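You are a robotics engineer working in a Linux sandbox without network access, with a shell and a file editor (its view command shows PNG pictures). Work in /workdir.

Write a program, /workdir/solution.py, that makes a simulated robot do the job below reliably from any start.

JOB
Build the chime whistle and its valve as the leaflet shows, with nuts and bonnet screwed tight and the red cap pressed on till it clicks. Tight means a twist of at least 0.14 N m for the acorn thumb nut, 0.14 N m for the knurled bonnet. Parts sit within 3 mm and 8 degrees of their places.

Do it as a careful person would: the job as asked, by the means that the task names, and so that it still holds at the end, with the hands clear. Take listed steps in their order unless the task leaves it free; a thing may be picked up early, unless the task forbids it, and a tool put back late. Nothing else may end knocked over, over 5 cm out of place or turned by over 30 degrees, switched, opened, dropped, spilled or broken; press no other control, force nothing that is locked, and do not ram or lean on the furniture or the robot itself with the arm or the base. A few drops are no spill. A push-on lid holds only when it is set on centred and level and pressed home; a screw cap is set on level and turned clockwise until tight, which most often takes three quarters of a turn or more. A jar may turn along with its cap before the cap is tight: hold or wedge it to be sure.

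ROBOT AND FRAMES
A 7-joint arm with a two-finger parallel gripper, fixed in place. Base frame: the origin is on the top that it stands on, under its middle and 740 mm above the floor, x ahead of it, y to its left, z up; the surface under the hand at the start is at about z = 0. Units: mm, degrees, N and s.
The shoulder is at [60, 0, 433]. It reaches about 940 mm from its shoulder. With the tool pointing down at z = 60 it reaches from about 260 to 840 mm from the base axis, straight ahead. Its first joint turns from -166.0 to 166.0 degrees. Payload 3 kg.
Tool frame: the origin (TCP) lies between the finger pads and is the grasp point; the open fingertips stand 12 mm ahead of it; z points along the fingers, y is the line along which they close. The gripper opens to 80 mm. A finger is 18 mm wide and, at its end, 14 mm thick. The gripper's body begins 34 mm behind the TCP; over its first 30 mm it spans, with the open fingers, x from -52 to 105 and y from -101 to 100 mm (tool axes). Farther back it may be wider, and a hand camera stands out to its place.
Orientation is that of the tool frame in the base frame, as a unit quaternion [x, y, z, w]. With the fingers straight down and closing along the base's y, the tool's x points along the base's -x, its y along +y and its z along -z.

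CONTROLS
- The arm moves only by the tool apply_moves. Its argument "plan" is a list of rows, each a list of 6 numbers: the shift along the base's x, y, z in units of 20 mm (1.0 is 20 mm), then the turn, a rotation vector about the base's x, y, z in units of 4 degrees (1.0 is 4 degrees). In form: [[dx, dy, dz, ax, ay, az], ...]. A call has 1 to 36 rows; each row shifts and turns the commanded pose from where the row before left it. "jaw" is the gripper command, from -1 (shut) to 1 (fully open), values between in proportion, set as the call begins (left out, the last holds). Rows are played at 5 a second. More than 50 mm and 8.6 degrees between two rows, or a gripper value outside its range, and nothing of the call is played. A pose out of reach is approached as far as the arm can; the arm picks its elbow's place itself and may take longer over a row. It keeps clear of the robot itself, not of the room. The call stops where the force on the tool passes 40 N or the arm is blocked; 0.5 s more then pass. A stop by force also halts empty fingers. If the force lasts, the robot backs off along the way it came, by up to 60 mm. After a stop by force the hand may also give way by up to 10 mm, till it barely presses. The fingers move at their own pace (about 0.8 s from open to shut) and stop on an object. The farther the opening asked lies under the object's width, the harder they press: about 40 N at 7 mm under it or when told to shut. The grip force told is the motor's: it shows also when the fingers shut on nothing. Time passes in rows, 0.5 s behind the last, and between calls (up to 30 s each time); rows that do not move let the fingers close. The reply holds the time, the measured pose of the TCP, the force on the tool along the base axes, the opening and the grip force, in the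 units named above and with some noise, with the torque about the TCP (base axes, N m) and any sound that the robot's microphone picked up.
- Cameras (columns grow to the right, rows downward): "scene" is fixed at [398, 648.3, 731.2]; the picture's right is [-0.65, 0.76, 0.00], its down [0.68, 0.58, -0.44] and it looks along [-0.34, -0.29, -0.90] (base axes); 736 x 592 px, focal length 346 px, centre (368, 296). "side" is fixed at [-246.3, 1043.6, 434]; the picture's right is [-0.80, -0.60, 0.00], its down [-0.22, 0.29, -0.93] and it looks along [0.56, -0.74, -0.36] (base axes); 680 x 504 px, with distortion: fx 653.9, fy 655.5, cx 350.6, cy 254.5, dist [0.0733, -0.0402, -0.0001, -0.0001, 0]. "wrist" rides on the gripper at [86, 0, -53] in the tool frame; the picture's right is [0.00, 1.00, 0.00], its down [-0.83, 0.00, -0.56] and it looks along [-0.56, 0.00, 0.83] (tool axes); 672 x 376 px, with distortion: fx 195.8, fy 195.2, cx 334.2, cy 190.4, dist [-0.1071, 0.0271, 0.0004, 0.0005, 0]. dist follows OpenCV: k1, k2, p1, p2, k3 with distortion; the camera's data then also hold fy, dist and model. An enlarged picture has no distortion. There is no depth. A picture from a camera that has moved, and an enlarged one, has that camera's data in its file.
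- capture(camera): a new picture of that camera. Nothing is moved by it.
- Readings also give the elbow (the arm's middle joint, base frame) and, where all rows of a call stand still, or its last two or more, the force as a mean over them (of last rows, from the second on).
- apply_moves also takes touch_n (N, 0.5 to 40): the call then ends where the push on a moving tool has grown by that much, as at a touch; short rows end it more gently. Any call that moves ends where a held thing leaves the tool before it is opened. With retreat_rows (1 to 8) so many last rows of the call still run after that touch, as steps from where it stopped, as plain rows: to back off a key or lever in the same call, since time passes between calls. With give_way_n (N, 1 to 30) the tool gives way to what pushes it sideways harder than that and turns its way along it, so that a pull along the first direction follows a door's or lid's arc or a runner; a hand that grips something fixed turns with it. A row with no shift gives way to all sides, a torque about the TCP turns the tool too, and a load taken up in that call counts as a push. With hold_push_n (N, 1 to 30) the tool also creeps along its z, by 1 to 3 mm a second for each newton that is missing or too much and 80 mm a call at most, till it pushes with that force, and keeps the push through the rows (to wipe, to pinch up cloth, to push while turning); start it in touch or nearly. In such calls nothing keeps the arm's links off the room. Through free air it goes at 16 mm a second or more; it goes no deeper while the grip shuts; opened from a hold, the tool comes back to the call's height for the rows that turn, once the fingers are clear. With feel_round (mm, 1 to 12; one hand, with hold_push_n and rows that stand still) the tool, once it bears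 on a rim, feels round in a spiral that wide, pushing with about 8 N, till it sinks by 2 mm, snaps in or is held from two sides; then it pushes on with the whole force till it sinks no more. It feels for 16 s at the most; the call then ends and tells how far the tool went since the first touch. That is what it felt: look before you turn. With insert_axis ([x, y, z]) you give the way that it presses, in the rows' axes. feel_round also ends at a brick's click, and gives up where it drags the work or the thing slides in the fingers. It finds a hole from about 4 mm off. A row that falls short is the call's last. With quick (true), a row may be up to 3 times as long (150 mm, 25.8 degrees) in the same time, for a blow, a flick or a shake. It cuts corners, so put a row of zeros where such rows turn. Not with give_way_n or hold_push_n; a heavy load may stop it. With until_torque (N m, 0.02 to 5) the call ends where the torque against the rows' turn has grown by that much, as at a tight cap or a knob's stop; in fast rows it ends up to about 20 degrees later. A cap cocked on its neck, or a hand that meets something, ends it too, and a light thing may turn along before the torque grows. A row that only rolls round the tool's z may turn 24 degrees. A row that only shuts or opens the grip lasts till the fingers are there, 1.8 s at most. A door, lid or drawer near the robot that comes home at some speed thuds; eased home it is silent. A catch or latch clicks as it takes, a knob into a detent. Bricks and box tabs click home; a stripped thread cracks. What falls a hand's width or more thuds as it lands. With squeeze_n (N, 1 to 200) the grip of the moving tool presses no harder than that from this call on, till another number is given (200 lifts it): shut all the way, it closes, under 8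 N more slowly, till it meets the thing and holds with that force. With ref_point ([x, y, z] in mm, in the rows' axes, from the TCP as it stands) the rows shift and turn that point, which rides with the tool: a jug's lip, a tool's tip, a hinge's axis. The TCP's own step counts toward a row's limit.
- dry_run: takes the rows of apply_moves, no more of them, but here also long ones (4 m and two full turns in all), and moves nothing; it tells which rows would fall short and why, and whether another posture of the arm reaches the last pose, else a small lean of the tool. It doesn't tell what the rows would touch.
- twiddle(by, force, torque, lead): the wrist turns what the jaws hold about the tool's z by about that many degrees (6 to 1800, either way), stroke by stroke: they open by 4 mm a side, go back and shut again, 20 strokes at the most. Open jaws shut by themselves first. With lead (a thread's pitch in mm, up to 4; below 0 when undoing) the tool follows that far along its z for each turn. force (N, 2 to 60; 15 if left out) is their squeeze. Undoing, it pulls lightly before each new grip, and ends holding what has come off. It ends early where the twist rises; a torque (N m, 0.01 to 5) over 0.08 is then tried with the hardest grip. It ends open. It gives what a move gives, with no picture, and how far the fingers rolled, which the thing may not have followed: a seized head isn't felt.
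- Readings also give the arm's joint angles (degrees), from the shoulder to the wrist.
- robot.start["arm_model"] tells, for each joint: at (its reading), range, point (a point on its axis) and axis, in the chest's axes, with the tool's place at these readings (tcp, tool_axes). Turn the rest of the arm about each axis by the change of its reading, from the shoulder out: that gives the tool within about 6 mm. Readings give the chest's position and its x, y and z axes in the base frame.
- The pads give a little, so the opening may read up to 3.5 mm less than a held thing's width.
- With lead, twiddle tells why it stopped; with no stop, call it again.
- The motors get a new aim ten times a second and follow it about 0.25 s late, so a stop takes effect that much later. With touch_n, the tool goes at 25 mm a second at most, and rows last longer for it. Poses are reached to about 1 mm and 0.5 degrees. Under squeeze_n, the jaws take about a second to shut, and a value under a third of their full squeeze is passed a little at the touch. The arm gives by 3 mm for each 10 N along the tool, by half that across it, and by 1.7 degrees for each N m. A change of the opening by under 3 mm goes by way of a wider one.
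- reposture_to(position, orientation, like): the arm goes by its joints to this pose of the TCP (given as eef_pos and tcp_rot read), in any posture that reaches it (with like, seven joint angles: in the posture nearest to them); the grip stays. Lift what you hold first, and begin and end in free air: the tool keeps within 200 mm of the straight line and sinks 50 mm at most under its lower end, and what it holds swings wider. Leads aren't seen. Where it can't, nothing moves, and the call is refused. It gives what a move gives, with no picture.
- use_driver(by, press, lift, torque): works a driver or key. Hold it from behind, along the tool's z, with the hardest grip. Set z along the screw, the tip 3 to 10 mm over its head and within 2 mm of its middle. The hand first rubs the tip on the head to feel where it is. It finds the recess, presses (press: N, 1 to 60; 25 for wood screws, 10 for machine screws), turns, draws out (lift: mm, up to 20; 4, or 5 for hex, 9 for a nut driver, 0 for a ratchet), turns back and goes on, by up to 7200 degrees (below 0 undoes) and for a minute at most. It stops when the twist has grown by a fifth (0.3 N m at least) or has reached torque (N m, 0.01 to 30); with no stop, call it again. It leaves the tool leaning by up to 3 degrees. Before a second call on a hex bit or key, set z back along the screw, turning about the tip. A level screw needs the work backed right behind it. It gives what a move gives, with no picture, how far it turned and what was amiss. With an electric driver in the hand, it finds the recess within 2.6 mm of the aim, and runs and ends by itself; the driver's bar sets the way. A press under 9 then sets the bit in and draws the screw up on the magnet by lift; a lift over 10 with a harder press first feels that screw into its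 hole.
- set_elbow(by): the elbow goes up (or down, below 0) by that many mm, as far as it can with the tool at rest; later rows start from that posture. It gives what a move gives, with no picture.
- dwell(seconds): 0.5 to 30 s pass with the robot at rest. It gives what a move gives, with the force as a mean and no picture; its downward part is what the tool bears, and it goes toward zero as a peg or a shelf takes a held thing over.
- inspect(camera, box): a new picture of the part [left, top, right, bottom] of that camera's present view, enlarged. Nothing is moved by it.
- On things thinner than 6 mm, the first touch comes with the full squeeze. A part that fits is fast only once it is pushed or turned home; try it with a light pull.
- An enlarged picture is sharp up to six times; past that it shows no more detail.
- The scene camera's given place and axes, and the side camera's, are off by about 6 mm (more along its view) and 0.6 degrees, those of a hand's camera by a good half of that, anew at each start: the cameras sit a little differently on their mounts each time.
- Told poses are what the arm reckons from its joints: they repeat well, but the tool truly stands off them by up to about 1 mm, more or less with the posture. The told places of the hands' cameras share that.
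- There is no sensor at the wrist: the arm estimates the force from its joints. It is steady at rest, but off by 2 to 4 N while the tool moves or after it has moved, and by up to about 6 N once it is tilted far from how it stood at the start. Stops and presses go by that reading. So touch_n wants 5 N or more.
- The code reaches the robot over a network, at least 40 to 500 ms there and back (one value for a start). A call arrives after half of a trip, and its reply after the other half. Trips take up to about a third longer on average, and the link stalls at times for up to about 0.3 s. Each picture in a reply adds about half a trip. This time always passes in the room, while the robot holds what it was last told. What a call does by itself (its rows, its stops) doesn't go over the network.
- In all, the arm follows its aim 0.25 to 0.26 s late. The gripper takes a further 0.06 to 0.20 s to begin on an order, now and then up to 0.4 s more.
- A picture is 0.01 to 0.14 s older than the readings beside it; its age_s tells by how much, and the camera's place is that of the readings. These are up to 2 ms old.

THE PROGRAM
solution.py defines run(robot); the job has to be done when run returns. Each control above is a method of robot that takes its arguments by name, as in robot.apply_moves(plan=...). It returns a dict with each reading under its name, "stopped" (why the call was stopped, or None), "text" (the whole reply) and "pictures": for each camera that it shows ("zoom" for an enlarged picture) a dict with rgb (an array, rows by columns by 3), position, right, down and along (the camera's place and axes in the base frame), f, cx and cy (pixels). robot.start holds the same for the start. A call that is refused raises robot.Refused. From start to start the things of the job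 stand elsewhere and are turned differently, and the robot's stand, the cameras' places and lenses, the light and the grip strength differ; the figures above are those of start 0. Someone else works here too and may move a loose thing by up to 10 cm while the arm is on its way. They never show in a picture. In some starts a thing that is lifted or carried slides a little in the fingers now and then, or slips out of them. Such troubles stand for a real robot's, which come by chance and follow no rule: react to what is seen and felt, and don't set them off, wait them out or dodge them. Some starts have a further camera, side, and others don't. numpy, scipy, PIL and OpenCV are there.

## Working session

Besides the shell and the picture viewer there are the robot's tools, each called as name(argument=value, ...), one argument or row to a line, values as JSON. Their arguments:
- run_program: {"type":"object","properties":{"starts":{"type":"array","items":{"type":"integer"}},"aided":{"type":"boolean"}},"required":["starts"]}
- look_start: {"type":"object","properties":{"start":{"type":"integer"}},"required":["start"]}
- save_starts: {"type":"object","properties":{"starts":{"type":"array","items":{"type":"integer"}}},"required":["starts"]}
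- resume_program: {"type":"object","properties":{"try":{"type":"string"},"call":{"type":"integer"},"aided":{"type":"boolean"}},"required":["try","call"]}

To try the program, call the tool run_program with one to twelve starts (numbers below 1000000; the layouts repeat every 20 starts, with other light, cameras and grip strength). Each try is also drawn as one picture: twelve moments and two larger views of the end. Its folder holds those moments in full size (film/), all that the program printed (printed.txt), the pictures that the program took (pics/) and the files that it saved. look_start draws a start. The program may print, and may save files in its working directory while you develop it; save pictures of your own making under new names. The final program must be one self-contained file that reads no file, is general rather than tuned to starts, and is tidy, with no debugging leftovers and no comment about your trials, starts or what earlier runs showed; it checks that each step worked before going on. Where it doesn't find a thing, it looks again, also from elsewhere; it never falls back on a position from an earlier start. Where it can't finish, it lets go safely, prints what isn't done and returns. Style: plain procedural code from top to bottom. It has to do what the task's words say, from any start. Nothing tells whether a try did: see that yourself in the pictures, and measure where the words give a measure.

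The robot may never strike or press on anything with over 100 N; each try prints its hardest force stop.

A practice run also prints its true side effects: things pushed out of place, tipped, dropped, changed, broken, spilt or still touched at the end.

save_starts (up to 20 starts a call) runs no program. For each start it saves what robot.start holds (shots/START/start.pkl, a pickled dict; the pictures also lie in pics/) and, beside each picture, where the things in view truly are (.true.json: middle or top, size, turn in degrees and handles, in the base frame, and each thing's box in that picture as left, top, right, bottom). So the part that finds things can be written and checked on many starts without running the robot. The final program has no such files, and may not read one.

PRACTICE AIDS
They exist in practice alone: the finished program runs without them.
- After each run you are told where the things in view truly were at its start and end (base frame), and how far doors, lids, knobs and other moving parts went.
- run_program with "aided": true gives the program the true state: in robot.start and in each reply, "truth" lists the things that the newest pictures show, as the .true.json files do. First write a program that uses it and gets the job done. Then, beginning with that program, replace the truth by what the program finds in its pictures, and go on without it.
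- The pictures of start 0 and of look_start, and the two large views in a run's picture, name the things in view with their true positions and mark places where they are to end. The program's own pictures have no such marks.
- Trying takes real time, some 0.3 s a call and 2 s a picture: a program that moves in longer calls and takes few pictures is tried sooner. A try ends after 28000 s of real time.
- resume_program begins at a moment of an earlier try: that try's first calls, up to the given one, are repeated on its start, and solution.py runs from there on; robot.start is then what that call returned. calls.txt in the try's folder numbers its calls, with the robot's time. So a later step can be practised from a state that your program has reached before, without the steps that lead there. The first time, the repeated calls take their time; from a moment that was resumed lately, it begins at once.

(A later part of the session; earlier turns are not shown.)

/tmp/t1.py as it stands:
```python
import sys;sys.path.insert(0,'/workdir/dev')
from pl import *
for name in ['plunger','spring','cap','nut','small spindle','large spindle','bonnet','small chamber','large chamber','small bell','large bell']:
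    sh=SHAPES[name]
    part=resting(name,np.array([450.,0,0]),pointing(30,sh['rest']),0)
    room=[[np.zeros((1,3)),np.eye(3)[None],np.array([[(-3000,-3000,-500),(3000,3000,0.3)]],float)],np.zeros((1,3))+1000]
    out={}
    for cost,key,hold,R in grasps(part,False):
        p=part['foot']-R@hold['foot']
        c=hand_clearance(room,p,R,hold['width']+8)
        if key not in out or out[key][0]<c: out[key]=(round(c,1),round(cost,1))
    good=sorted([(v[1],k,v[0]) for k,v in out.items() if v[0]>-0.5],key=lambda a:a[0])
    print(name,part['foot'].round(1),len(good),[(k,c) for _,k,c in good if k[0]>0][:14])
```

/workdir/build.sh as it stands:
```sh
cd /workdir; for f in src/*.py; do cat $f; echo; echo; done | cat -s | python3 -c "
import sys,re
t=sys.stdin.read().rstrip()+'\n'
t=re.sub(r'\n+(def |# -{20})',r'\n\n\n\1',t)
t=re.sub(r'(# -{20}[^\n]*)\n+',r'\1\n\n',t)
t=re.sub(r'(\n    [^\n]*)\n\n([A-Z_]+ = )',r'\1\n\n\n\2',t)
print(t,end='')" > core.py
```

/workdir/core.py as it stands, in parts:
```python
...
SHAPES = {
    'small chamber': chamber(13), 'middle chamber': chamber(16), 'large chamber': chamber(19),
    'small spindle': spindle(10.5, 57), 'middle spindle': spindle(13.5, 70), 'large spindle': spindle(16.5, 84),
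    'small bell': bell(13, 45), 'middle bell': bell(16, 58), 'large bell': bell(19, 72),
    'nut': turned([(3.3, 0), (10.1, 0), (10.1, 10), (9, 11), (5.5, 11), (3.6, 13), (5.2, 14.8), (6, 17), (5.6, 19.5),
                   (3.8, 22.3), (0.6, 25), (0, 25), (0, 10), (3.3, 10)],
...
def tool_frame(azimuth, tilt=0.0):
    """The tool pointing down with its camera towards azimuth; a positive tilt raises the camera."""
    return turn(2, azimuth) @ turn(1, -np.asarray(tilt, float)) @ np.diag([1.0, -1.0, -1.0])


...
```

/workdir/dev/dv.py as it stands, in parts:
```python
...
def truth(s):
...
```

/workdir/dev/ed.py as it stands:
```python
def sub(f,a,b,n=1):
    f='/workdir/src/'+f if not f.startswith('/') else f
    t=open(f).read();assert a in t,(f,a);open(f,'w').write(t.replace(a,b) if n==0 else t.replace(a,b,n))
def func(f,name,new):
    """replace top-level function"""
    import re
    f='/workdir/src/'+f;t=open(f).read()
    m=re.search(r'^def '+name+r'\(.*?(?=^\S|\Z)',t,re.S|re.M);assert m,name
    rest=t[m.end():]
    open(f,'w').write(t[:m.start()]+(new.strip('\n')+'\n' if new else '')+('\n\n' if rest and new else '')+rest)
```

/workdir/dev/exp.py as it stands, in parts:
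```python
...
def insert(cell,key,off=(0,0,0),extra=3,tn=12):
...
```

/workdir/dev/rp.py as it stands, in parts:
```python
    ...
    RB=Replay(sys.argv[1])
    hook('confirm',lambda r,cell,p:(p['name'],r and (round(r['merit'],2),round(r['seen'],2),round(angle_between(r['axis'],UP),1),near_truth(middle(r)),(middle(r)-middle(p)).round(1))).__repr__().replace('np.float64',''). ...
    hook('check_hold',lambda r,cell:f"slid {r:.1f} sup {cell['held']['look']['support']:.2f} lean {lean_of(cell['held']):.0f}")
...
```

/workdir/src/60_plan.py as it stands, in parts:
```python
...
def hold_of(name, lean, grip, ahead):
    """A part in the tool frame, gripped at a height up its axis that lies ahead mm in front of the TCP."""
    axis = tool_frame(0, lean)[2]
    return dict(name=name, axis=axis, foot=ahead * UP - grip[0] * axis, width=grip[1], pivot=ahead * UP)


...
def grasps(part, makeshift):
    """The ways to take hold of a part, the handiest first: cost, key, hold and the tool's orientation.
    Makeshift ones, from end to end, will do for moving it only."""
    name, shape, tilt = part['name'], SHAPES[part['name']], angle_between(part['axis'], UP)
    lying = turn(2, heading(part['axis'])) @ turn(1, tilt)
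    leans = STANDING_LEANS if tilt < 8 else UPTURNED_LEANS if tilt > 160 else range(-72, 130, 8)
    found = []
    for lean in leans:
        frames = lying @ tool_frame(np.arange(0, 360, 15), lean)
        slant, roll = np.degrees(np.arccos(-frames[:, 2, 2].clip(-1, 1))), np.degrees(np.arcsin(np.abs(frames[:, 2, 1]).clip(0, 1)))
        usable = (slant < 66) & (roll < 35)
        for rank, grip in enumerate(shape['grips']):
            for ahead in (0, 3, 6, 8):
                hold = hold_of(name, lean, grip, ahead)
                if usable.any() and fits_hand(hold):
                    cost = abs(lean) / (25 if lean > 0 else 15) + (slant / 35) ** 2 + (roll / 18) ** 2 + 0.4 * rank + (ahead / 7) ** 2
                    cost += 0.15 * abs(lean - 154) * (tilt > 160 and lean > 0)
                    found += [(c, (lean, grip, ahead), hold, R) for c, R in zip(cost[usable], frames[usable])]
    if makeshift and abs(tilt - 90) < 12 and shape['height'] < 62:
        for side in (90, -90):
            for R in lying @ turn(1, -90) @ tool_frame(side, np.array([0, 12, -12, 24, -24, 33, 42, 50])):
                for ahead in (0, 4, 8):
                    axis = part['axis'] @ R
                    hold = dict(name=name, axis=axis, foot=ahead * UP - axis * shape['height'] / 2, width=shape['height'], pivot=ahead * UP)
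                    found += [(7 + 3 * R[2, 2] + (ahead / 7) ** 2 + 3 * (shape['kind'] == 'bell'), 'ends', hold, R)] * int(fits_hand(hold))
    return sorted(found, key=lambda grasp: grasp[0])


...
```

```bash
cd /workdir; export OMP_NUM_THREADS=1; (python3 dev/pl.py "[0,1,2,3,4,5,6,7]" "[12,13,14,15]" 1 & python3 dev/pl.py "[8,9,10,11,12,13,16,18]" "[12,13,14,15]" 1; wait); cat dev/mock.py | head -90
```

```text
0 12:LNONE 13:LNONE 14:LNONE[100 0s] 15:NONE(3s)
8 12:LNONE 13:LNONE 14:L72/8(3s)[100 0s] 15:0/2
9 12:LNONE 13:LNONE 14:LNONE[140 1s] 15:0/2
1 12:LNONE 13:LNONE 14:L72/10(4s)[100 0s] 15:0/4(2s)
10 12:L88/11 13:L88/10 14:L72/8(3s)[115 1s] 15:10/4(5s)
2 12:L88/11 13:LNONE 14:LNONE(3s)[100 0s] 15:0/2
3 12:LNONE 13:LNONE 14:LNONE[20 0s] 15:0/2
11 12:LNONE 13:LNONE 14:LNONE[100 0s] 15:LNONE
4 12:LNONE 13:LNONE 14:L64/10[100 0s] 15:-12/7(4s)
12 12:LNONE 13:LNONE 14:L72/10(3s)[70 1s] 15:0/4
5 12:L88/11 13:L88/11 14:L64/9(4s)[105 0s] 15:0/2
13 12:LNONE 13:LNONE 14:LNONE[140 1s] 15:NONE(4s)
6 12:LNONE 13:LNONE 14:LNONE(4s)[100 0s] 15:0/3
16 12:L88/11 13:LNONE 14:LNONE(3s)[100 0s] 15:0/3
7 12:LNONE 13:LNONE 14:L64/7(3s)[100 0s] 15:0/2
18 12:LNONE 13:LNONE 14:L72/11(4s)[105 0s] 15:0/2
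"""crude kinematic stand-in for the simulator: python3 dev/mock.py layout [seed] [trouble]"""
import sys,os;sys.path.insert(0,'/workdir/dev')
from dv import *
COL=dict(brass=(190,150,50),copper=(190,120,70),steel=(150,150,160),red=(170,45,50))
class Mock:
    class Refused(Exception): pass
    def __init__(s,lay,seed=0,trouble=0,lying=0):
        s.rng=rng=np.random.default_rng(seed);s.trouble=trouble;s.t=0;s.pics=0;s.calls=0
        st=shot(lay);T=truth(lay);m=[t for t in T if t['name']=='manifold'][0]
        s.w=w=dict(manifold=np.array([*m['centre'][:2],m['yaw']],float),loose=[],built=[],held=None,boards=[],wall=None,leaflet=None)
        w.update(pickle.load(open('/workdir/dev/furn.pkl','rb'))[lay])
        for t in T:
            n='cap' if t['name']=='red cap' else t['name']
            if n in SHAPES: w['loose'].append(s.rest(n,t['centre'].astype(float),t['tilt']>5 or rng.random()<lying))
        for n in SHAPES:
            while sum(p['name']==n for p in w['loose'])<(3 if n=='nut' else 1): w['loose'].append(s.rest(n,s.free(),False,inv=(n=='cap' and lay==11)))
        s.q=np.array(st['joint angles']);s.p=np.array(st['eef_pos']);s.R=Rotation.from_quat(st['tcp_rot']).as_matrix();s.o=80.;s.force=0
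        v=as_view(st['pictures']['wrist']);s.lens=v;s.mount=((v['told_p']-s.p)@s.R,v['told_R']@s.R);s.start=st;s.turned={};s.on=None;s.sound=''
    def free(s,c=None,r=250):
        room=room_of(s.w)
        while True:
            x=np.append((placed(s.w['manifold'],[0,0,0]) if c is None else c)[:2]+s.rng.uniform(-r,r,2),30);r+=.5
            if 300<np.hypot(*x[:2])<800 and block_distance(room,x[None]+20*UP)[0]>38 and cdist(x[None,:2],room[1][:,:2]).min()>45 and all(abs(box_distance(relative(b,x)[:2],*BOARD[:,:2]))>35 for b in s.w['boards']): return x
    def rest(s,n,c,lying,inv=False):
        room=room_of(s.w)
        for _ in range(40):
            p=resting(n,c,-UP if inv else pointing(s.rng.uniform(0,360),SHAPES[n]['rest']) if lying else UP,ground_under(s.w,c));P=surface(p)
            if not lying or block_distance(room,P+.5*UP).min()>0 and cdist(P,room[1]).min()>4 and block_distance(room,P*[1,1,0]+UP*(3+ground_under(s.w,c))).min()>2.5: break
        return p
    def world(s):
        w=s.w;P=list(w['loose'])+[dict(p,foot=placed(w['manifold'],p['foot'])) for p in w['built']]
        if w['held']: P.append(dict(w['held'],foot=s.p+s.R@w['held']['foot'],axis=s.R@w['held']['axis']))
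        return P
    def render(s,v,size):
        w=s.w;im=np.zeros((*size,3),'u1');im[:]=(110,140,110);v['rgb']=im
        def box(pose,b,c,R=np.eye(3)):
            paint(v,im,placed(pose,box_edges(*b,20)[0]@R.T),[int(x*.75) for x in c]);t=b.copy();t[0,2]=t[1,2]
            if R[2,2]==1: paint(v,im,placed(pose,box_edges(*t,20)[0]),c)
        paint(v,im,placed(w['wall'],box_edges(np.array([0,-1500,0.]),np.array([0,1500,1500.]),60)[0]),(120,120,125))
        for b in w['boards']: box(b,BOARD,(205,175,140))
        box(w['leaflet'],LEAFLET,(255,255,255),turn(1,LEAFLET_LEAN));box([0,0,0],STAND,(50,50,55))
        box(w['manifold'],PLATE,(70,68,80));box(w['manifold'],BAR,COL['brass'])
        th=[(sh,placed(w['manifold'],f),UP) for sh,f in FITTINGS]+[(SHAPES[p['name']],p['foot'],p['axis']) for p in s.world()]
        def key(t):
            top=t[1]+t[2]*t[0]['height'];return -round(np.linalg.norm((t[1]-v['p'])[:2])/4)*1000+(t[1][2] if 'kind' in t[0] else 0)
        for sh,f,a in sorted(th,key=key):
            if not in_picture(v,project(v,f+a*sh['height']/2),-900): continue
            c=COL[sh['colour']]
            for k,ring in enumerate(sh['rings']): paint(v,im,f+ring@frame_about(a).T,c)
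            hi=f+a*sh['height'];r=sh['profile'][sh['profile'][:,1]==sh['height'],0]
            if np.dot(v['p']-hi,a)>0:
                for rr,g in ((r.max(),1.25),(r.min(),.6)): paint(v,im,hi+np.column_stack([rr*CIRCLE,np.zeros(20)])@frame_about(a).T,[min(255,int(x*g)) for x in c])
            for u in project(v,outline(sh,f,a,v['p'],.3)[0]): cv2.circle(im,(int(u[0]),int(u[1])),0,[int(x*.6) for x in c],-1)
            if sh.get('kind') in('chamber','spindle','bell') and abs(relative(w['manifold'],f)[1])<.1:
                for sh2,f2 in FITTINGS[:3]:
                    if abs(relative(w['manifold'],f)[0]-f2[0])<1: paint(v,im,placed(w['manifold'],np.maximum(f2+sh2['rings'][0],[-999,-999,hi[2]])),COL['steel'])
        return im
    def picture(s,box):
        s.pics+=1;L=s.lens;v=dict(p=s.p+s.R@s.mount[0],R=s.mount[1]@s.R.T,f=L['f'],c=L['c'],dist=L['dist']);size=L['rgb'].shape[:2]
        if box is not None:
            rays=sight(v,np.array([box[:2],box[2:],[box[0],box[3]],[box[2],box[1]]],float))@v['R'].T;e=rays[:,:2]/rays[:,2:];lo,hi=e.min(0),e.max(0)
            f=min(np.array([672,378])/(hi-lo));size=(378,672);v.update(f=np.array([f,f]),c=np.array([335.5,188.5])-f*(lo+hi)/2,dist=None)
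        im=s.render(v,size)
        if os.environ.get('PICS'): cv2.imwrite(f'/tmp/m{s.pics:03d}.jpg',im[...,::-1])
        return dict(rgb=im,position=v['p'],right=v['R'][0],down=v['R'][1],along=v['R'][2],f=v['f'][0],fy=v['f'][1],cx=v['c'][0]+.5,cy=v['c'][1]+.5,dist=v['dist'])
    def capture(s,camera): return dict(pictures=dict(wrist=s.picture(None)))
    def inspect(s,camera,box): return dict(pictures=dict(zoom=s.picture(box)))
    def reply(s,stop=None):
        s.calls+=1;t,s.sound=s.sound,''
        return {'stopped':stop,'text':'','heard':t or None,'time':s.t,'eef_pos':s.p.round(1).tolist(),'tcp_rot':Rotation.from_matrix(s.R).as_quat().tolist(),'opening':s.o,'grasp_force':s.force,'joint angles':s.q.tolist(),'force':[0,0,0],'wrist_torque':[0,0,0]}
    def mishap(s):
        w=s.w
        if w['held'] and s.rng.random()<s.trouble*.05:
            h=w['held'];w['held']=None;s.o=0;k=SHAPES[h['name']]['kind']
            w['loose'].append(s.rest(h['name'],s.free(s.p,80),s.rng.random()<.8,inv=k in('cap','chamber') and s.rng.random()<.4));print('   [drop]',h['name'],w['loose'][-1]['foot'],w['loose'][-1]['axis'])
        elif w['held'] and s.rng.random()<s.trouble*.05: w['held']['foot']=w['held']['foot']-2.5*w['held']['axis'];print('   [slide]')
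    def reposture_to(s,position,orientation,like):
        s.t+=.9+np.abs(np.array(like)-s.q).max()/45;s.q=np.array(like);s.p=np.array(position);s.R=Rotation.from_quat(orientation).as_matrix();s.mishap()
        w=s.w
        if not w['held'] and w['loose'] and s.p[2]<200 and s.rng.random()<s.trouble*.05:
            k=np.argmin([np.linalg.norm(p['foot']-s.p) for p in w['loose']]);p=w['loose'].pop(k);x=s.free(p['foot'],70);w['loose'].append(resting(p['name'],x,p['axis'],ground_under(w,x)));print('   [moved]',p['name'])
        if w['held'] and s.rng.random()<s.trouble*.01: w['manifold']=w['manifold']+[-30*np.cos(np.radians(w['leaflet'][2])),-30*np.sin(np.radians(w['leaflet'][2])),8];print('   [manifold moved]')
        return s.reply()
    def seat(s,h):
        foot=relative(s.w['manifold'],s.p+s.R@h['foot'])
        for st in STEPS:
            if st['name']==h['name'] and np.linalg.norm((foot-st['over'])[:2])<4 and foot[2]<st['entry']+.1: return st,foot
        return None,foot
    def jaw(s,o):
        w=s.w;s.t+=.25+abs(o-s.o)/100
```

```bash
cd /workdir; export OMP_NUM_THREADS=1; python3 dev/why.py "[(0,13),(1,13),(3,13),(4,12),(7,12),(9,14),(2,14),(0,15),(13,15),(11,15)]" 1 2>&1 | cut -c1-420
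```

```text
0 plunger [314.44 171.18   8.45] [-0.47 -0.87 -0.12] man [354. 301. -83.] [124.04 -55.08   8.45] leaf [-137.64 -135.76    8.45]
   {'all': (696, ''), 'clear': (3, [104, 88, 96]), 'clearup': (3, [104, 88, 96]), 'reach': (3, [104, 88, 96]), 'hover': (3, [104, 88, 96]), 'raised': (3, [104, 88, 96])}
   (88, (14, 12.4), 8) ways 0 None
   (96, (14, 12.4), 8) ways 0 None
   (104, (14, 12.4), 8) ways 0 None
plunger [314.44 171.18   8.45] [-0.47 -0.87 -0.12] man [354. 301. -83.] [124.04 -55.08   8.45] leaf [-137.64 -135.76    8.45]
   {'all': (744, ''), 'clear': (3, [104, 88, 96]), 'clearup': (3, [104, 88, 96]), 'reach': (3, [104, 88, 96]), 'hover': (3, [104, 88, 96]), 'raised': (3, [104, 88, 96])}
1 plunger [ 210.58 -223.82   18.45] [-0.3   0.95 -0.12] man [ 384.  -93. -134.] [214.57 -33.87  18.45] leaf [-151.32 -197.45   18.45]
   {'all': (696, ''), 'clear': (2, [104, 96]), 'clearup': (2, [104, 96]), 'reach': (2, [104, 96]), 'hover': (2, [104, 96]), 'raised': (2, [104, 96])}
   (96, (14, 12.4), 8) ways 0 None
   (104, (14, 12.4), 8) ways 0 None
plunger [ 210.58 -223.82   18.45] [-0.3   0.95 -0.12] man [ 384.  -93. -134.] [214.57 -33.87  18.45] leaf [-151.32 -197.45   18.45]
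   {'all': (744, ''), 'clear': (2, [104, 96]), 'clearup': (2, [104, 96]), 'reach': (2, [104, 96]), 'hover': (2, [104, 96]), 'raised': (2, [104, 96])}
3 plunger [403.26 178.99   8.45] [ 0.99  0.09 -0.12] man [309. 364.   1.] [  91.01 -186.63    8.45] leaf [ -52.58 -117.41    8.45]
   {'all': (696, '')}
plunger [403.26 178.99   8.45] [ 0.99  0.09 -0.12] man [309. 364.   1.] [  91.01 -186.63    8.45] leaf [ -52.58 -117.41    8.45]
   {'all': (744, '')}
4 spring [558.35 -26.56   5.75] [0.71 0.7  0.  ] man [395. -38. -28.] [138.85  86.79   5.75] leaf [-51.73  86.24   5.75]
   {'all': (388, '')}
spring [558.35 -26.56   5.75] [0.71 0.7  0.  ] man [395. -38. -28.] [138.85  86.79   5.75] leaf [-51.73  86.24   5.75]
   {'all': (436, '')}
7 spring [ -82.39 -516.27    5.75] [-0.31  0.95  0.  ] man [ 300. -330.  180.] [382.39 186.27   5.75] leaf [  55.83 -397.37    5.75]
   {'all': (388, '')}
spring [ -82.39 -516.27    5.75] [-0.31  0.95  0.  ] man [ 300. -330.  180.] [382.39 186.27   5.75] leaf [  55.83 -397.37    5.75]
   {'all': (436, ''), 'clear': (2, ['e']), 'clearup': (2, ['e']), 'reach': (2, ['e']), 'hover': (2, ['e']), 'raised': (2, ['e'])}
9 bonnet [ 183.17 -350.36   13.  ] [ 0.96 -0.28  0.  ] man [440.  -7.  58.] [-427.28   35.86   13.  ] leaf [ -85.62 -428.9    13.  ]
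   {'all': (1164, '')}
bonnet [ 183.17 -350.36   13.  ] [ 0.96 -0.28  0.  ] man [440.  -7.  58.] [-427.28   35.86   13.  ] leaf [ -85.62 -428.9    13.  ]
   {'all': (1212, ''), 'clear': (26, ['e']), 'clearup': (26, ['e']), 'reach': (26, ['e']), 'hover': (26, ['e']), 'raised': (26, ['e'])}
2 bonnet [ 148.99 -239.15   23.  ] [0.79 0.62 0.  ] man [411.  48. -42.] [  -2.57 -388.71   23.  ] leaf [-193.43 -355.17   23.  ]
   {'all': (1164, ''), 'clear': (27, [104, 112, 120, 128, 88]), 'clearup': (27, [104, 112, 120, 128, 88]), 'reach': (27, [104, 112, 120, 128, 88]), 'hover': (27, [104, 112, 120, 128, 88]), 'raised': (27, [104, 112, 120, 128, 88])}
   (112, (25, 26), 3) ways 0 None
   (104, (12, 26), 6) ways 0 None
   (120, (25, 26), 6) ways 0 None
   (120, (29, 26), 6) ways 0 None
   (120, (29, 26), 8) ways 0 None
   (128, (29, 26), 8) ways 0 None
bonnet [ 148.99 -239.15   23.  ] [0.79 0.62 0.  ] man [411.  48. -42.] [  -2.57 -388.71   23.  ] leaf [-193.43 -355.17   23.  ]
   {'all': (1212, ''), 'clear': (45, [104, 112, 120, 128, 88, 'e']), 'clearup': (45, [104, 112, 120, 128, 88, 'e']), 'reach': (45, [104, 112, 120, 128, 88, 'e']), 'hover': (45, [104, 112, 120, 128, 88, 'e']), 'raised': (45, [104, 112, 120, 128, 88, 'e'])}
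0 cap [601.53  44.28   0.  ] [0. 0. 1.] man [354. 301. -83.] [284.97 214.4    0.  ] leaf [ 151.39 -258.17    0.  ]
   {'all': (3456, '')}
cap [601.53  44.28   0.  ] [0. 0. 1.] man [354. 301. -83.] [284.97 214.4    0.  ] leaf [ 151.39 -258.17    0.  ]
   {'all': (3456, '')}
13 cap [ 424.35 -442.31    0.  ] [0. 0. 1.] man [ 263. -400.  -19.] [166.34  12.53   0.  ] leaf [-29.05 -49.3    0.  ]
   {'all': (3456, '')}
cap [ 424.35 -442.31    0.  ] [0. 0. 1.] man [ 263. -400.  -19.] [166.34  12.53   0.  ] leaf [-29.05 -49.3    0.  ]
   {'all': (3456, '')}
11 cap [322.73 160.83  15.  ] [-0. -0. -1.] man [ 358.  -75. -134.] [-145.14 -189.19   15.  ] leaf [-339.3   150.72   15.  ]
   {'all': (2016, ''), 'clear': (438, [-136, -145, 154, 157, 161, 168, 180]), 'clearup': (436, [-136, -145, 154, 157, 161, 168, 180]), 'reach': (433, [-136, -145, 154, 157, 161, 168, 180]), 'hover': (433, [-136, -145, 154, 157, 161, 168, 180]), 'raised': (433, [-136, -145, 154, 157, 161, 168, 180])}
   (154, (4, 22), 6) ways 0 None
   (161, (7, 22), 8) ways 0 None
   (161, (4, 22), 8) ways 0 None
   (168, (4, 22), 8) ways 0 None
   (-145, (4, 22), 6) ways 0 None
   (-136, (4, 22), 8) ways 0 None
   (180, (4, 22), 8) ways 0 None
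cap [322.73 160.83  15.  ] [-0. -0. -1.] man [ 358.  -75. -134.] [-145.14 -189.19   15.  ] leaf [-339.3   150.72   15.  ]
   {'all': (2016, ''), 'clear': (438, [-136, -145, 154, 157, 161, 168, 180]), 'clearup': (436, [-136, -145, 154, 157, 161, 168, 180]), 'reach': (433, [-136, -145, 154, 157, 161, 168, 180]), 'hover': (433, [-136, -145, 154, 157, 161, 168, 180]), 'raised': (433, [-136, -145, 154, 157, 161, 168, 180])}
```

```bash
cd /workdir; export OMP_NUM_THREADS=1; cat > /tmp/e.py <<'E'
import sys;sys.path.insert(0,'/workdir/dev')
from ed import *
func('60_plan.py','hold_of','''def hold_of(name, lean, grip, aside, ahead):
    """A part in the tool frame, gripped at a height up its axis that lies aside and ahead mm off the TCP."""
    axis, pivot = tool_frame(0, lean)[2], np.array([aside, 0.0, ahead])
    return dict(name=name, axis=axis, foot=pivot - grip[0] * axis, width=grip[1], pivot=pivot)
''')
sub('60_plan.py',"else range(-72, 130, 8)","else range(-128 if makeshift else -72, 130, 8)")
sub('60_plan.py','''        for rank, grip in enumerate(shape['grips']):
            for ahead in (0, 3, 6, 8):
                hold = hold_of(name, lean, grip, ahead)
''','''        corner = [(5.5 * np.sign(lean * (tilt - abs(lean))), 8)] * int(45 < tilt < 135)
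        for rank, grip in enumerate(shape['grips']):
            for aside, ahead in [(0, 0), (0, 3), (0, 6), (0, 8)] + corner:
                hold = hold_of(name, lean, grip, aside, ahead)
''')
sub('60_plan.py',"cost += 0.15 * abs(lean - 154) * (tilt > 160 and lean > 0)","cost += abs(aside) / 4 + 0.15 * abs(lean - 154) * (tilt > 160 and lean > 0)")
sub('60_plan.py',"(c, (lean, grip, ahead), hold, R)","(c, (lean, grip, aside, ahead), hold, R)")
E
cat dev/ed.py; python3 /tmp/e.py; sh build.sh; python3 /tmp/t1.py 2>&1 | head -2 | sed 's/np.float64//g'; (python3 dev/pl.py "[0,1,2,3,4,5,6,7]" "[12,13,14]" 1 & python3 dev/pl.py "[8,9,10,11,12,13,16,18]" "[12,13,14]" 1; wait)
python3 - <<'E'
import sys;sys.path.insert(0,'/workdir/dev')
from dv import *
for l in range(20):
    try: T=truth(l)
    except Exception as e: print(l,e);continue
    print(l,[(t['name'],round(t['tilt'])) for t in T if t.get('tilt',0)>5 and t['name']!='leaflet'],len([t for t in T if t['name'] in SHAPES or t['name']=='red cap']))
E
```

```text
def sub(f,a,b,n=1):
    f='/workdir/src/'+f if not f.startswith('/') else f
    t=open(f).read();assert a in t,(f,a);open(f,'w').write(t.replace(a,b) if n==0 else t.replace(a,b,n))
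def func(f,name,new):
    """replace top-level function"""
    import re
    f='/workdir/src/'+f;t=open(f).read()
    m=re.search(r'^def '+name+r'\(.*?(?=^\S|\Z)',t,re.S|re.M);assert m,name
    rest=t[m.end():]
    open(f,'w').write(t[:m.start()]+(new.strip('\n')+'\n' if new else '')+('\n\n' if rest and new else '')+rest)
plunger [431.1 -10.9   8.4] 22 [((96, (14, 12.4), 0, 6), (0.3)), ((80, (14, 12.4), 0, 8), (-0.0)), ((96, (33, 6), 0, 8), (-0.0)), ((88, (14, 12.4), 0, 8), (1.1)), ((96, (14, 12.4), 0, 8), (2.3)), ((104, (14, 12.4), 0, 8), (1.4)), ((88, (33, 6), (5.5), 8), (-0.4)), ((112, (14, 12.4), 0, 8), (0.2)), ((72, (14, 12.4), (5.5), 8), (1.3)), ((80, (14, 12.4), (5.5), 8), (1.6)), ((96, (33, 6), (5.5), 8), (0.1)), ((88, (14, 12.4), (5.5), 8), (1.9)), ((104, (33, 6), (-5.5), 8), (-0.3)), ((96, (14, 12.4), (5.5), 8), (2.4))]
spring [437.   -7.5   5.8] 16 [((80, (24, 11.5), 0, 8), (-0.1)), ((88, (24, 11.5), 0, 8), (1.1)), ((96, (24, 11.5), 0, 8), (0.5)), ((64, (24, 11.5), (5.5), 8), (0.3)), ((72, (24, 11.5), (5.5), 8), (0.6)), ((80, (24, 11.5), (5.5), 8), (0.9)), ((88, (24, 11.5), (5.5), 8), (1.3)), ((96, (24, 11.5), (-5.5), 8), (1.1)), ((104, (24, 11.5), (-5.5), 8), (0.7)), ((112, (24, 11.5), (-5.5), 8), (0.4)), ((120, (24, 11.5), (-5.5), 8), (0.2)), ((128, (24, 11.5), (-5.5), 8), (0.1))]
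0 12:L80/14 13:L80/15 14:LNONE[100 0s]
8 12:LNONE 13:LNONE 14:L72/8(3s)[100 0s]
9 12:LNONE 13:LNONE 14:LNONE[140 1s]
1 12:LNONE 13:LNONE(2s) 14:L72/10(4s)[100 0s]
10 12:L88/11 13:L88/10 14:L72/8(2s)[115 1s]
11 12:LNONE 13:L72/13 14:LNONE(2s)[100 0s]
2 12:L88/11 13:LNONE 14:LNONE(6s)[100 0s]
3 12:LNONE 13:LNONE 14:LNONE[20 0s]
4 12:LNONE 13:L80/14 14:L64/10[100 0s]
12 12:LNONE 13:LNONE(2s) 14:L72/10(3s)[70 1s]
5 12:L88/11 13:L88/11 14:L64/9(4s)[105 0s]
13 12:L80/13 13:L80/13 14:LNONE[140 1s]
16 12:L88/11 13:L-56/13 14:LNONE(4s)[100 0s]
6 12:LNONE 13:L80/14 14:L80/14(5s)[100 0s]
7 12:L88/13 13:LNONE 14:L64/7(3s)[100 0s]
18 12:LNONE 13:L72/12 14:L72/11(4s)[105 0s]
0 [('small spindle', 94), ('plunger', 97)] 15
1 [] 15
2 [('small bell', 90), ('middle bell', 90)] 15
3 [('small chamber', 65)] 15
4 [('middle bell', 90), ('large bell', 89)] 15
5 [] 15
6 [('large bell', 90)] 15
7 [('large spindle', 97)] 15
8 [('spring', 90), ('bonnet', 90)] 15
9 [('small spindle', 94)] 15
10 [] 15
11 [('small bell', 90), ('large chamber', 53), ('large spindle', 97), ('large bell', 90)] 15
12 [] 15
13 [('nut', 117), ('bonnet', 89)] 15
14 [] 15
15 [] 15
16 [('middle chamber', 63), ('large spindle', 97), ('nut', 117)] 15
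17 [('nut', 117)] 15
18 [('middle spindle', 96), ('large chamber', 45), ('nut', 117)] 15
19 [] 15
```

```bash
cd /workdir; export OMP_NUM_THREADS=1; python3 - <<'E'
import sys;sys.path.insert(0,'/workdir/dev')
from dv import *
for l in (0,8,13):
    print([t for t in truth(l) if t.get('tilt',0)>5 and t['name']!='leaflet'])
E
(python3 dev/why.py "[(1,13),(2,13),(12,13),(9,12),(1,12)]" 1 2>&1 | cut -c1-300 >/tmp/a.txt &  python3 dev/why.py "[(8,12),(8,13),(2,14),(16,14),(11,14)]" 1 2>&1 | cut -c1-300 > /tmp/b.txt; wait; cat /tmp/a.txt /tmp/b.txt | sed "s/'all': ([0-9]*, ''),//; s/'clearup.*'raised/ raised/")
```

```text
[{'name': 'small spindle', 'centre': array([127., 622.,   9.]), 'size': [21.0, 21.0, 57.0], 'yaw': 82.0, 'tilt': 94, 'foot_top_z': [-6.0, 23.0], 'box': [285, 424, 332, 464]}, {'name': 'plunger', 'centre': array([304., 152.,   6.]), 'size': [13.0, 13.0, 44.0], 'yaw': -159.0, 'tilt': 97, 'foot_top_z': [-6.0, 17.0]}]
[{'name': 'spring', 'centre': array([491., 107.,   6.]), 'size': [12.0, 11.0, 30.0], 'yaw': 110.0, 'tilt': 90, 'foot_top_z': [-2.0, 14.0], 'box': [400, 223, 413, 229]}, {'name': 'bonnet', 'centre': array([347., -35.,  13.]), 'size': [26.0, 26.0, 33.0], 'yaw': 13.0, 'tilt': 90, 'foot_top_z': [-3.0, 29.0], 'box': [483, 217, 499, 231]}]
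[{'name': 'nut', 'centre': array([ 478., -667.,    8.]), 'size': [20.0, 20.0, 25.0], 'yaw': 82.0, 'tilt': 117, 'foot_top_z': [-8.0, 24.0], 'box': [528, 330, 541, 343]}, {'name': 'bonnet', 'centre': array([ 483., -724.,   13.]), 'size': [26.0, 26.0, 33.0], 'yaw': 96.0, 'tilt': 89, 'foot_top_z': [-6.0, 31.0], 'box': [552, 336, 574, 353]}]
1 plunger [ 210.58 -223.82   18.45] [-0.3   0.95 -0.12] man [ 384.  -93. -134.] [214.57 -33.87  18.45] leaf [-151.32 -197.45   18.45]
   { 'clear': (8, [-72, 104, 112, 120, 128, 96]),  raised': (8, [-72, 104, 112, 120, 128, 96])}
   (96, (14, 12.4), 0, 8) ways 0 None
   (104, (14, 12.4), 0, 8) ways 0 None
   (96, (14, 12.4), np.float64(5.5), 8) ways 0 None
   (104, (14, 12.4), np.float64(-5.5), 8) ways 0 None
   (112, (14, 12.4), np.float64(-5.5), 8) ways 0 None
   (120, (14, 12.4), np.float64(-5.5), 8) ways 0 None
   (-72, (14, 12.4), np.float64(-5.5), 8) ways 0 None
   (128, (14, 12.4), np.float64(-5.5), 8) ways 0 None
plunger [ 210.58 -223.82   18.45] [-0.3   0.95 -0.12] man [ 384.  -93. -134.] [214.57 -33.87  18.45] leaf [-151.32 -197.45   18.45]
   { 'clear': (17, [-104, -112, -120, -72, -80, -88, -96, 104, 112, 120, 128, 96]), 'clearup': (17, [-104, -112, -120, -72, -80, -88, -96, 104, 112, 120, 128, 96]), 'reach': (17, [-104, -112, -120, -72, -80, -88, -96, 104, 112, 120, 128, 96]), 'hover': (17, [-104, -112, -120, -72, 
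2 plunger [484.44 -83.82   8.45] [-0.47 -0.87 -0.12] man [411.  48. -42.] [142.79 -48.82   8.45] leaf [-61.55  -9.82   8.45]
   {'all': (870, '')}
plunger [484.44 -83.82   8.45] [-0.47 -0.87 -0.12] man [411.  48. -42.] [142.79 -48.82   8.45] leaf [-61.55  -9.82   8.45]
   {'all': (1268, '')}
12 plunger [ 306.49 -328.37   18.45] [ 0.7   0.7  -0.12] man [424.  34. 137.] [-161.2   345.16   18.45] leaf [ -26.71 -258.54   18.45]
   { 'clear': (7, [104, 112, 120, 128, 96]),  raised': (7, [104, 112, 120, 128, 96])}
   (96, (14, 12.4), 0, 8) ways 0 None
   (104, (14, 12.4), 0, 8) ways 0 None
   (96, (14, 12.4), np.float64(5.5), 8) ways 0 None
   (104, (14, 12.4), np.float64(-5.5), 8) ways 0 None
   (112, (14, 12.4), np.float64(-5.5), 8) ways 0 None
   (120, (14, 12.4), np.float64(-5.5), 8) ways 0 None
   (128, (14, 12.4), np.float64(-5.5), 8) ways 0 None
plunger [ 306.49 -328.37   18.45] [ 0.7   0.7  -0.12] man [424.  34. 137.] [-161.2   345.16   18.45] leaf [ -26.71 -258.54   18.45]
   { 'clear': (9, [-120, -128, 104, 112, 120, 128, 96]),  raised': (9, [-120, -128, 104, 112, 120, 128, 96])}
9 spring [ 222.37 -100.1     5.75] [0.84 0.54 0.  ] man [440.  -7.  58.] [-194.28  135.22    5.75] leaf [-235.89 -224.97    5.75]
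   {'all': (485, '')}
spring [ 222.37 -100.1     5.75] [0.84 0.54 0.  ] man [440.  -7.  58.] [-194.28  135.22    5.75] leaf [-235.89 -224.97    5.75]
   {'all': (708, '')}
1 spring [169.37 -21.1    5.75] [0.84 0.54 0.  ] man [ 384.  -93. -134.] [  97.37 -204.34    5.75] leaf [-323.29  -82.47    5.75]
   {'all': (485, '')}
spring [169.37 -21.1    5.75] [0.84 0.54 0.  ] man [ 384.  -93. -134.] [  97.37 -204.34    5.75] leaf [-323.29  -82.47    5.75]
   {'all': (708, '')}
8 spring [495.52  92.7    5.75] [-0.3   0.95  0.  ] man [283. 354.  17.] [ 126.83 -312.02    5.75] leaf [  22.15 -250.95    5.75]
   {'all': (485, '')}
spring [495.52  92.7    5.75] [-0.3   0.95  0.  ] man [283. 354.  17.] [ 126.83 -312.02    5.75] leaf [  22.15 -250.95    5.75]
   {'all': (708, '')}
8 plunger [321.84 228.99   8.45] [-0.99  0.   -0.12] man [283. 354.  17.] [   0.59 -130.91    8.45] leaf [-146.16 -108.08    8.45]
   {'all': (870, '')}
plunger [321.84 228.99   8.45] [-0.99  0.   -0.12] man [283. 354.  17.] [   0.59 -130.91    8.45] leaf [-146.16 -108.08    8.45]
   {'all': (1268, '')}
2 bonnet [ 148.99 -239.15   23.  ] [0.79 0.62 0.  ] man [411.  48. -42.] [  -2.57 -388.71   23.  ] leaf [-193.43 -355.17   23.  ]
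   { 'clear': (40, [104, 112, 120, 128, 88, 96]),  raised': (40, [104, 112, 120, 128, 88, 96])}
   (112, (25, 26), 0, 3) ways 0 None
   (120, (29, 26), 0, 3) ways 0 None
   (120, (25, 26), 0, 8) ways 0 None
   (88, (29, 26), np.float64(5.5), 8) ways 4 None
   (96, (12, 26), np.float64(-5.5), 8) ways 0 None
bonnet [ 148.99 -239.15   23.  ] [0.79 0.62 0.  ] man [411.  48. -42.] [  -2.57 -388.71   23.  ] leaf [-193.43 -355.17   23.  ]
   { 'clear': (89, [-104, -112, -120, -88, -96, 104, 112, 120, 128, 88, 96, 'e']), 'clearup': (89, [-104, -112, -120, -88, -96, 104, 112, 120, 128, 88, 96, 'e']), 'reach': (89, [-104, -112, -120, -88, -96, 104, 112, 120, 128, 88, 96, 'e']), 'hover': (89, [-104, -112, -120, -88, -96
16 bonnet [ 162.85 -200.68   23.  ] [0.31 0.95 0.  ] man [423.  34. -59.] [  67.17 -343.86   23.  ] leaf [-217.45 -315.59   23.  ]
   { 'clear': (35, [104, 112, 120, 128, 88, 96]),  raised': (35, [104, 112, 120, 128, 88, 96])}
   (112, (25, 26), 0, 3) ways 0 None
   (112, (25, 26), 0, 8) ways 0 None
   (120, (25, 26), 0, 8) ways 0 None
   (120, (12, 26), 0, 8) ways 0 None
   (112, (12, 26), np.float64(-5.5), 8) ways 0 None
bonnet [ 162.85 -200.68   23.  ] [0.31 0.95 0.  ] man [423.  34. -59.] [  67.17 -343.86   23.  ] leaf [-217.45 -315.59   23.  ]
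   { 'clear': (74, [-104, -112, -120, -88, -96, 104, 112, 120, 128, 88, 96, 'e']), 'clearup': (74, [-104, -112, -120, -88, -96, 104, 112, 120, 128, 88, 96, 'e']), 'reach': (74, [-104, -112, -120, -88, -96, 104, 112, 120, 128, 88, 96, 'e']), 'hover': (73, [-104, -112, -120, -88, -96
11 bonnet [ 202.03 -186.15   13.  ] [0.97 0.25 0.  ] man [ 358.  -75. -134.] [188.3  -34.98  13.  ] leaf [-186.01 -183.15   13.  ]
   {'all': (1455, '')}
bonnet [ 202.03 -186.15   13.  ] [0.97 0.25 0.  ] man [ 358.  -75. -134.] [188.3  -34.98  13.  ] leaf [-186.01 -183.15   13.  ]
   { 'clear': (2, [-88]),  raised': (2, [-88])}
```

```bash
cd /workdir; export OMP_NUM_THREADS=1; sed -n 90,200p dev/mock.py; cat dev/mm.sh; N=14 sh dev/mm.sh 560 "0" "11"
```

```text
        w=s.w;s.t+=.25+abs(o-s.o)/100
        if w['held'] and o>s.o:
            h,w['held']=w['held'],None;st,foot=s.seat(h);a=s.R@h['axis']
            if st:
                print('   [seat]',st['title'],(foot-st['over'])[:2],round(foot[2]-st['home'],1),round(angle_between(a,UP),1),'lean',round(lean_of(h)),'turned',s.turned.get(st['title']))
                w['built'].append(dict(name=h['name'],step=st['title'],axis=UP,foot=st['over']*[1,1,0]+UP*st['home']))
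            else:
                c=s.p+s.R@middle(h);t=angle_between(a,UP);w['loose'].append(resting(h['name'],c,UP if t<20 else -UP if t>125 else pointing(heading(a),SHAPES[h['name']]['rest']),ground_under(w,c)));print('   [down]',h['name'],c,round(t))
        if o<s.o and not w['held']:
            for p in s.world()[::-1]:
                P=(surface(p)-s.p)@s.R;P=P[(abs(P[:,0])<9)&(P[:,2]>-14)&(P[:,2]<12)]
                if len(P) and abs(P[:,1]).max()<s.o/2+.3:
                    ends=abs(p['axis']@s.R[:,1])>.9;sh=SHAPES[p['name']];wd=sh['height'] if ends else min((g[1] for g in sh['grips']),key=lambda g:abs(g-np.ptp(P[:,1])))
                    if o>wd: continue
                    s.o=wd-.5;s.force=25
                    if 'step' in p: s.on=[b for b in w['built'] if b['step']==p['step']][0]
                    else:
                        w['loose']=[x for x in w['loose'] if x is not p];w['held']=dict(name=p['name'],foot=(p['foot']-s.p)@s.R,axis=p['axis']@s.R);h=w['held']
                        if ends: return
                        c=h['foot']-h['axis']*np.dot(h['foot'],h['axis']);a=unit(h['axis']*[1,0,1]);h['foot']=c*[1,0,1]+a*np.dot(h['foot'],h['axis']);h['axis']=a
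                    return
        if not w['held']: s.o=o;s.force=25*(o==0);s.on=None
    def ik(s):
        q=s.q.copy()
        for it in range(40):
            P,F=forward(q+np.vstack([np.zeros(7),.01*np.eye(7)]));P,F=P[:,-1],F[:,-1]
            e=np.append(s.p-P[0],5*spin_of(s.R@F[0].T))
            if np.abs(e).max()<.3 and it>1: s.q=q;return True
            J=np.column_stack([P[1:]-P[0],5*Rotation.from_matrix(F[1:]@F[0].T).as_rotvec(degrees=True)]).T/.01
            free=np.ones(7)
            for _ in range(2):
                K=J*free;G=K.T@np.linalg.inv(K@K.T+.05*np.eye(6));dq=G@e+0
                free=free*((q+dq>LIMITS[:,0]-2)&(q+dq<LIMITS[:,1]+2))
            q=np.clip(q+dq*min(1,10/(1e-9+np.abs(dq).max())),LIMITS[:,0]-2,LIMITS[:,1]+2)
        return False
    def apply_moves(s,plan,jaw=None,touch_n=None,until_torque=None,squeeze_n=None,quick=False):
        plan=np.array(plan);assert 1<=len(plan)<=36,len(plan);w=s.w;s.t+=.75
        if jaw is not None: assert -1<=jaw<=1;s.jaw((jaw+1)*40)
        if s.p[2]>130: s.mishap()
        for r in plan:
            d,a=r[:3]*20,r[3:]*4;roll=np.linalg.norm(d)<1.5 and np.linalg.norm(np.cross(a,s.R[:,2]))<.5
            assert np.linalg.norm(d)<=50*(1+2*quick) and np.linalg.norm(a)<=(24.01 if roll else 8.6*(1+2*quick)),r
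            n=int(np.linalg.norm(d)/.5)+1 if touch_n else 1;s.t+=max(.2,np.linalg.norm(d)/25 if touch_n else 0)
            for _ in range(n):
                s.p=s.p+d/n;s.R=spin(a/n)@s.R
                if w['held']:
                    st,foot=s.seat(w['held'])
                    if st and a[2]: s.turned[st['title']]=s.turned.get(st['title'],0)-a[2]/n
                    if st and touch_n and d[2]<0 and (np.linalg.norm((foot-st['over'])[:2])>1.2 and foot[2]>st['entry']-1 or foot[2]<st['home']-.5): return s.reply('touch')
                elif touch_n and s.o==0 and s.p[2]<128.5: s.sound='snap';return s.reply('touch')
            t0=track(s.q,s.p,s.R)
            if t0 is not None: s.q=t0[-1]
            else: print('   [LIMIT]',s.p,s.q.round())
            if not s.ik(): print('   [REACH]',s.p,s.q);s.p=s.p-d;s.R=spin(-a)@s.R;return s.reply('out of reach')
            c=hand_clearance(room_of(dict(w,built=[b for b in w['built'] if b is not s.on and b['name']!='cap']),pegs=False),s.p,s.R,s.o+1.5) if s.p[2]<190 else 9
            if c<-1.2: print('   [HIT]',round(c,1),s.p,s.o)
            if s.on:
                k=s.on['step'];s.turned[k]=s.turned.get(k,0)-a[2];st=[x for x in STEPS if x['title']==k][0];need=(st['home']-st['tight'])*360
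                s.on['foot'][2]=max(st['tight'],st['home']-s.turned[k]/360)
                if s.turned[k]>need and until_torque and a[2]<0: return s.reply('torque')
        return s.reply()
if __name__=='__main__':
    a=[float(x) for x in sys.argv[1:]]+[0,0,0];m=Mock(int(a[0]),int(a[1]),a[2],a[3]);t=time.time()
    def pr(*x): print(f'{m.t:5.0f}s cpu{time.process_time():4.0f} p{m.pics}',*x,flush=True)
    tr=core.travel
    def travel_(cell,p,R,posture,**k):
        try: return tr(cell,p,R,posture,**k)
        except NoWay:
            room=room_of(cell);print('   [noway]',cell['p'].round(),cell['joints'].round(),p.round(),posture.round(),[(raised(cell,room,cell['p'],cell['R'],cell['joints'],h) is not None,raised(cell,room,p,R,posture,h) is not None) for h in (110,180,250,330)]);raise
    core.travel=travel_
    core.print=pr;core.run(m)
    print('END',a[:4],len(m.w['built']),'sim',round(m.t),'cpu',round(time.process_time()),'pics',m.pics,'calls',m.calls,{k[-9:]:round(v) for k,v in m.turned.items() if v>90})
# mm.sh timeout "args" "args" ...
T=$1; shift; cd /workdir
printf '%s\n' "$@" | xargs -P2 -I{} sh -c "OMP_NUM_THREADS=1 OPENBLAS_NUM_THREADS=1 timeout $T python3 dev/mock.py {} > '/tmp/o_{}.txt' 2>&1"
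for a in "$@"; do echo "== $a"; grep -v ': done' "/tmp/o_$a.txt" | awk '!/\[seat\]/ || /lean -?[1-9]/' | cut -c1-210 | uniq | head -${N:-14}; tail -1 "/tmp/o_$a.txt" | cut -c1-200; done
== 0
   50s cpu  27 p26 small chamber: the plunger is not where it was
   71s cpu  52 p29 small chamber: the plunger is not where it was
   95s cpu  59 p32 small chamber: the plunger is not where it was
  125s cpu  69 p41 small chamber: the plunger is not where it was
  146s cpu  78 p44 small chamber: the plunger is not where it was
  169s cpu  86 p47 small chamber: the plunger is not where it was
  183s cpu  93 p50 small chamber: the plunger is not where it was
  205s cpu 100 p53 small chamber: the plunger is not where it was
  232s cpu 112 p63 small chamber: the plunger is not where it was
  254s cpu 119 p66 small chamber: the plunger is not where it was
  268s cpu 127 p69 small chamber: the plunger is not where it was
  287s cpu 134 p72 small chamber: the plunger is not where it was
  310s cpu 142 p75 small chamber: the plunger is not where it was
  325s cpu 151 p78 small chamber: the plunger is not where it was
END [0.0, 0, 0, 0] 0 sim 445 cpu 202 pics 99 calls 197 {}
== 11
   [down] nut [275.08 224.94  12.5 ] 0
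   [down] nut [ -25.04 -399.94   12.47] 0
   [down] cap [  74.95 -549.94   30.96] 90
   [down] large chamber [341.19 -96.32  47.94] 23
  292s cpu  86 p68 large chamber: the large chamber is not on its seat
  384s cpu  98 p91 large chamber: the large chamber is not in sight
  457s cpu 109 p107 large chamber: the large chamber is not in sight
  530s cpu 119 p124 large chamber: the large chamber is not in sight
  617s cpu 130 p142 large chamber: the large chamber is not in sight
  696s cpu 141 p161 large chamber: the large chamber is not in sight
  772s cpu 152 p177 large chamber: the large chamber is not in sight
  854s cpu 164 p194 large chamber: the large chamber is not in sight
  929s cpu 174 p210 large chamber: the large chamber is not in sight
   [noway] [694. -17. 286.] [ -2.  23.  -1. 111.  14.  43. -77.] [ 222. -472.  261.] [  2.  29. -67. 131.   6.  46. 108.] [(True, True), (True, True), (True, True), (True, True)]
END [11.0, 0, 0, 0] 2 sim 1825 cpu 301 pics 400 calls 914 {}
```

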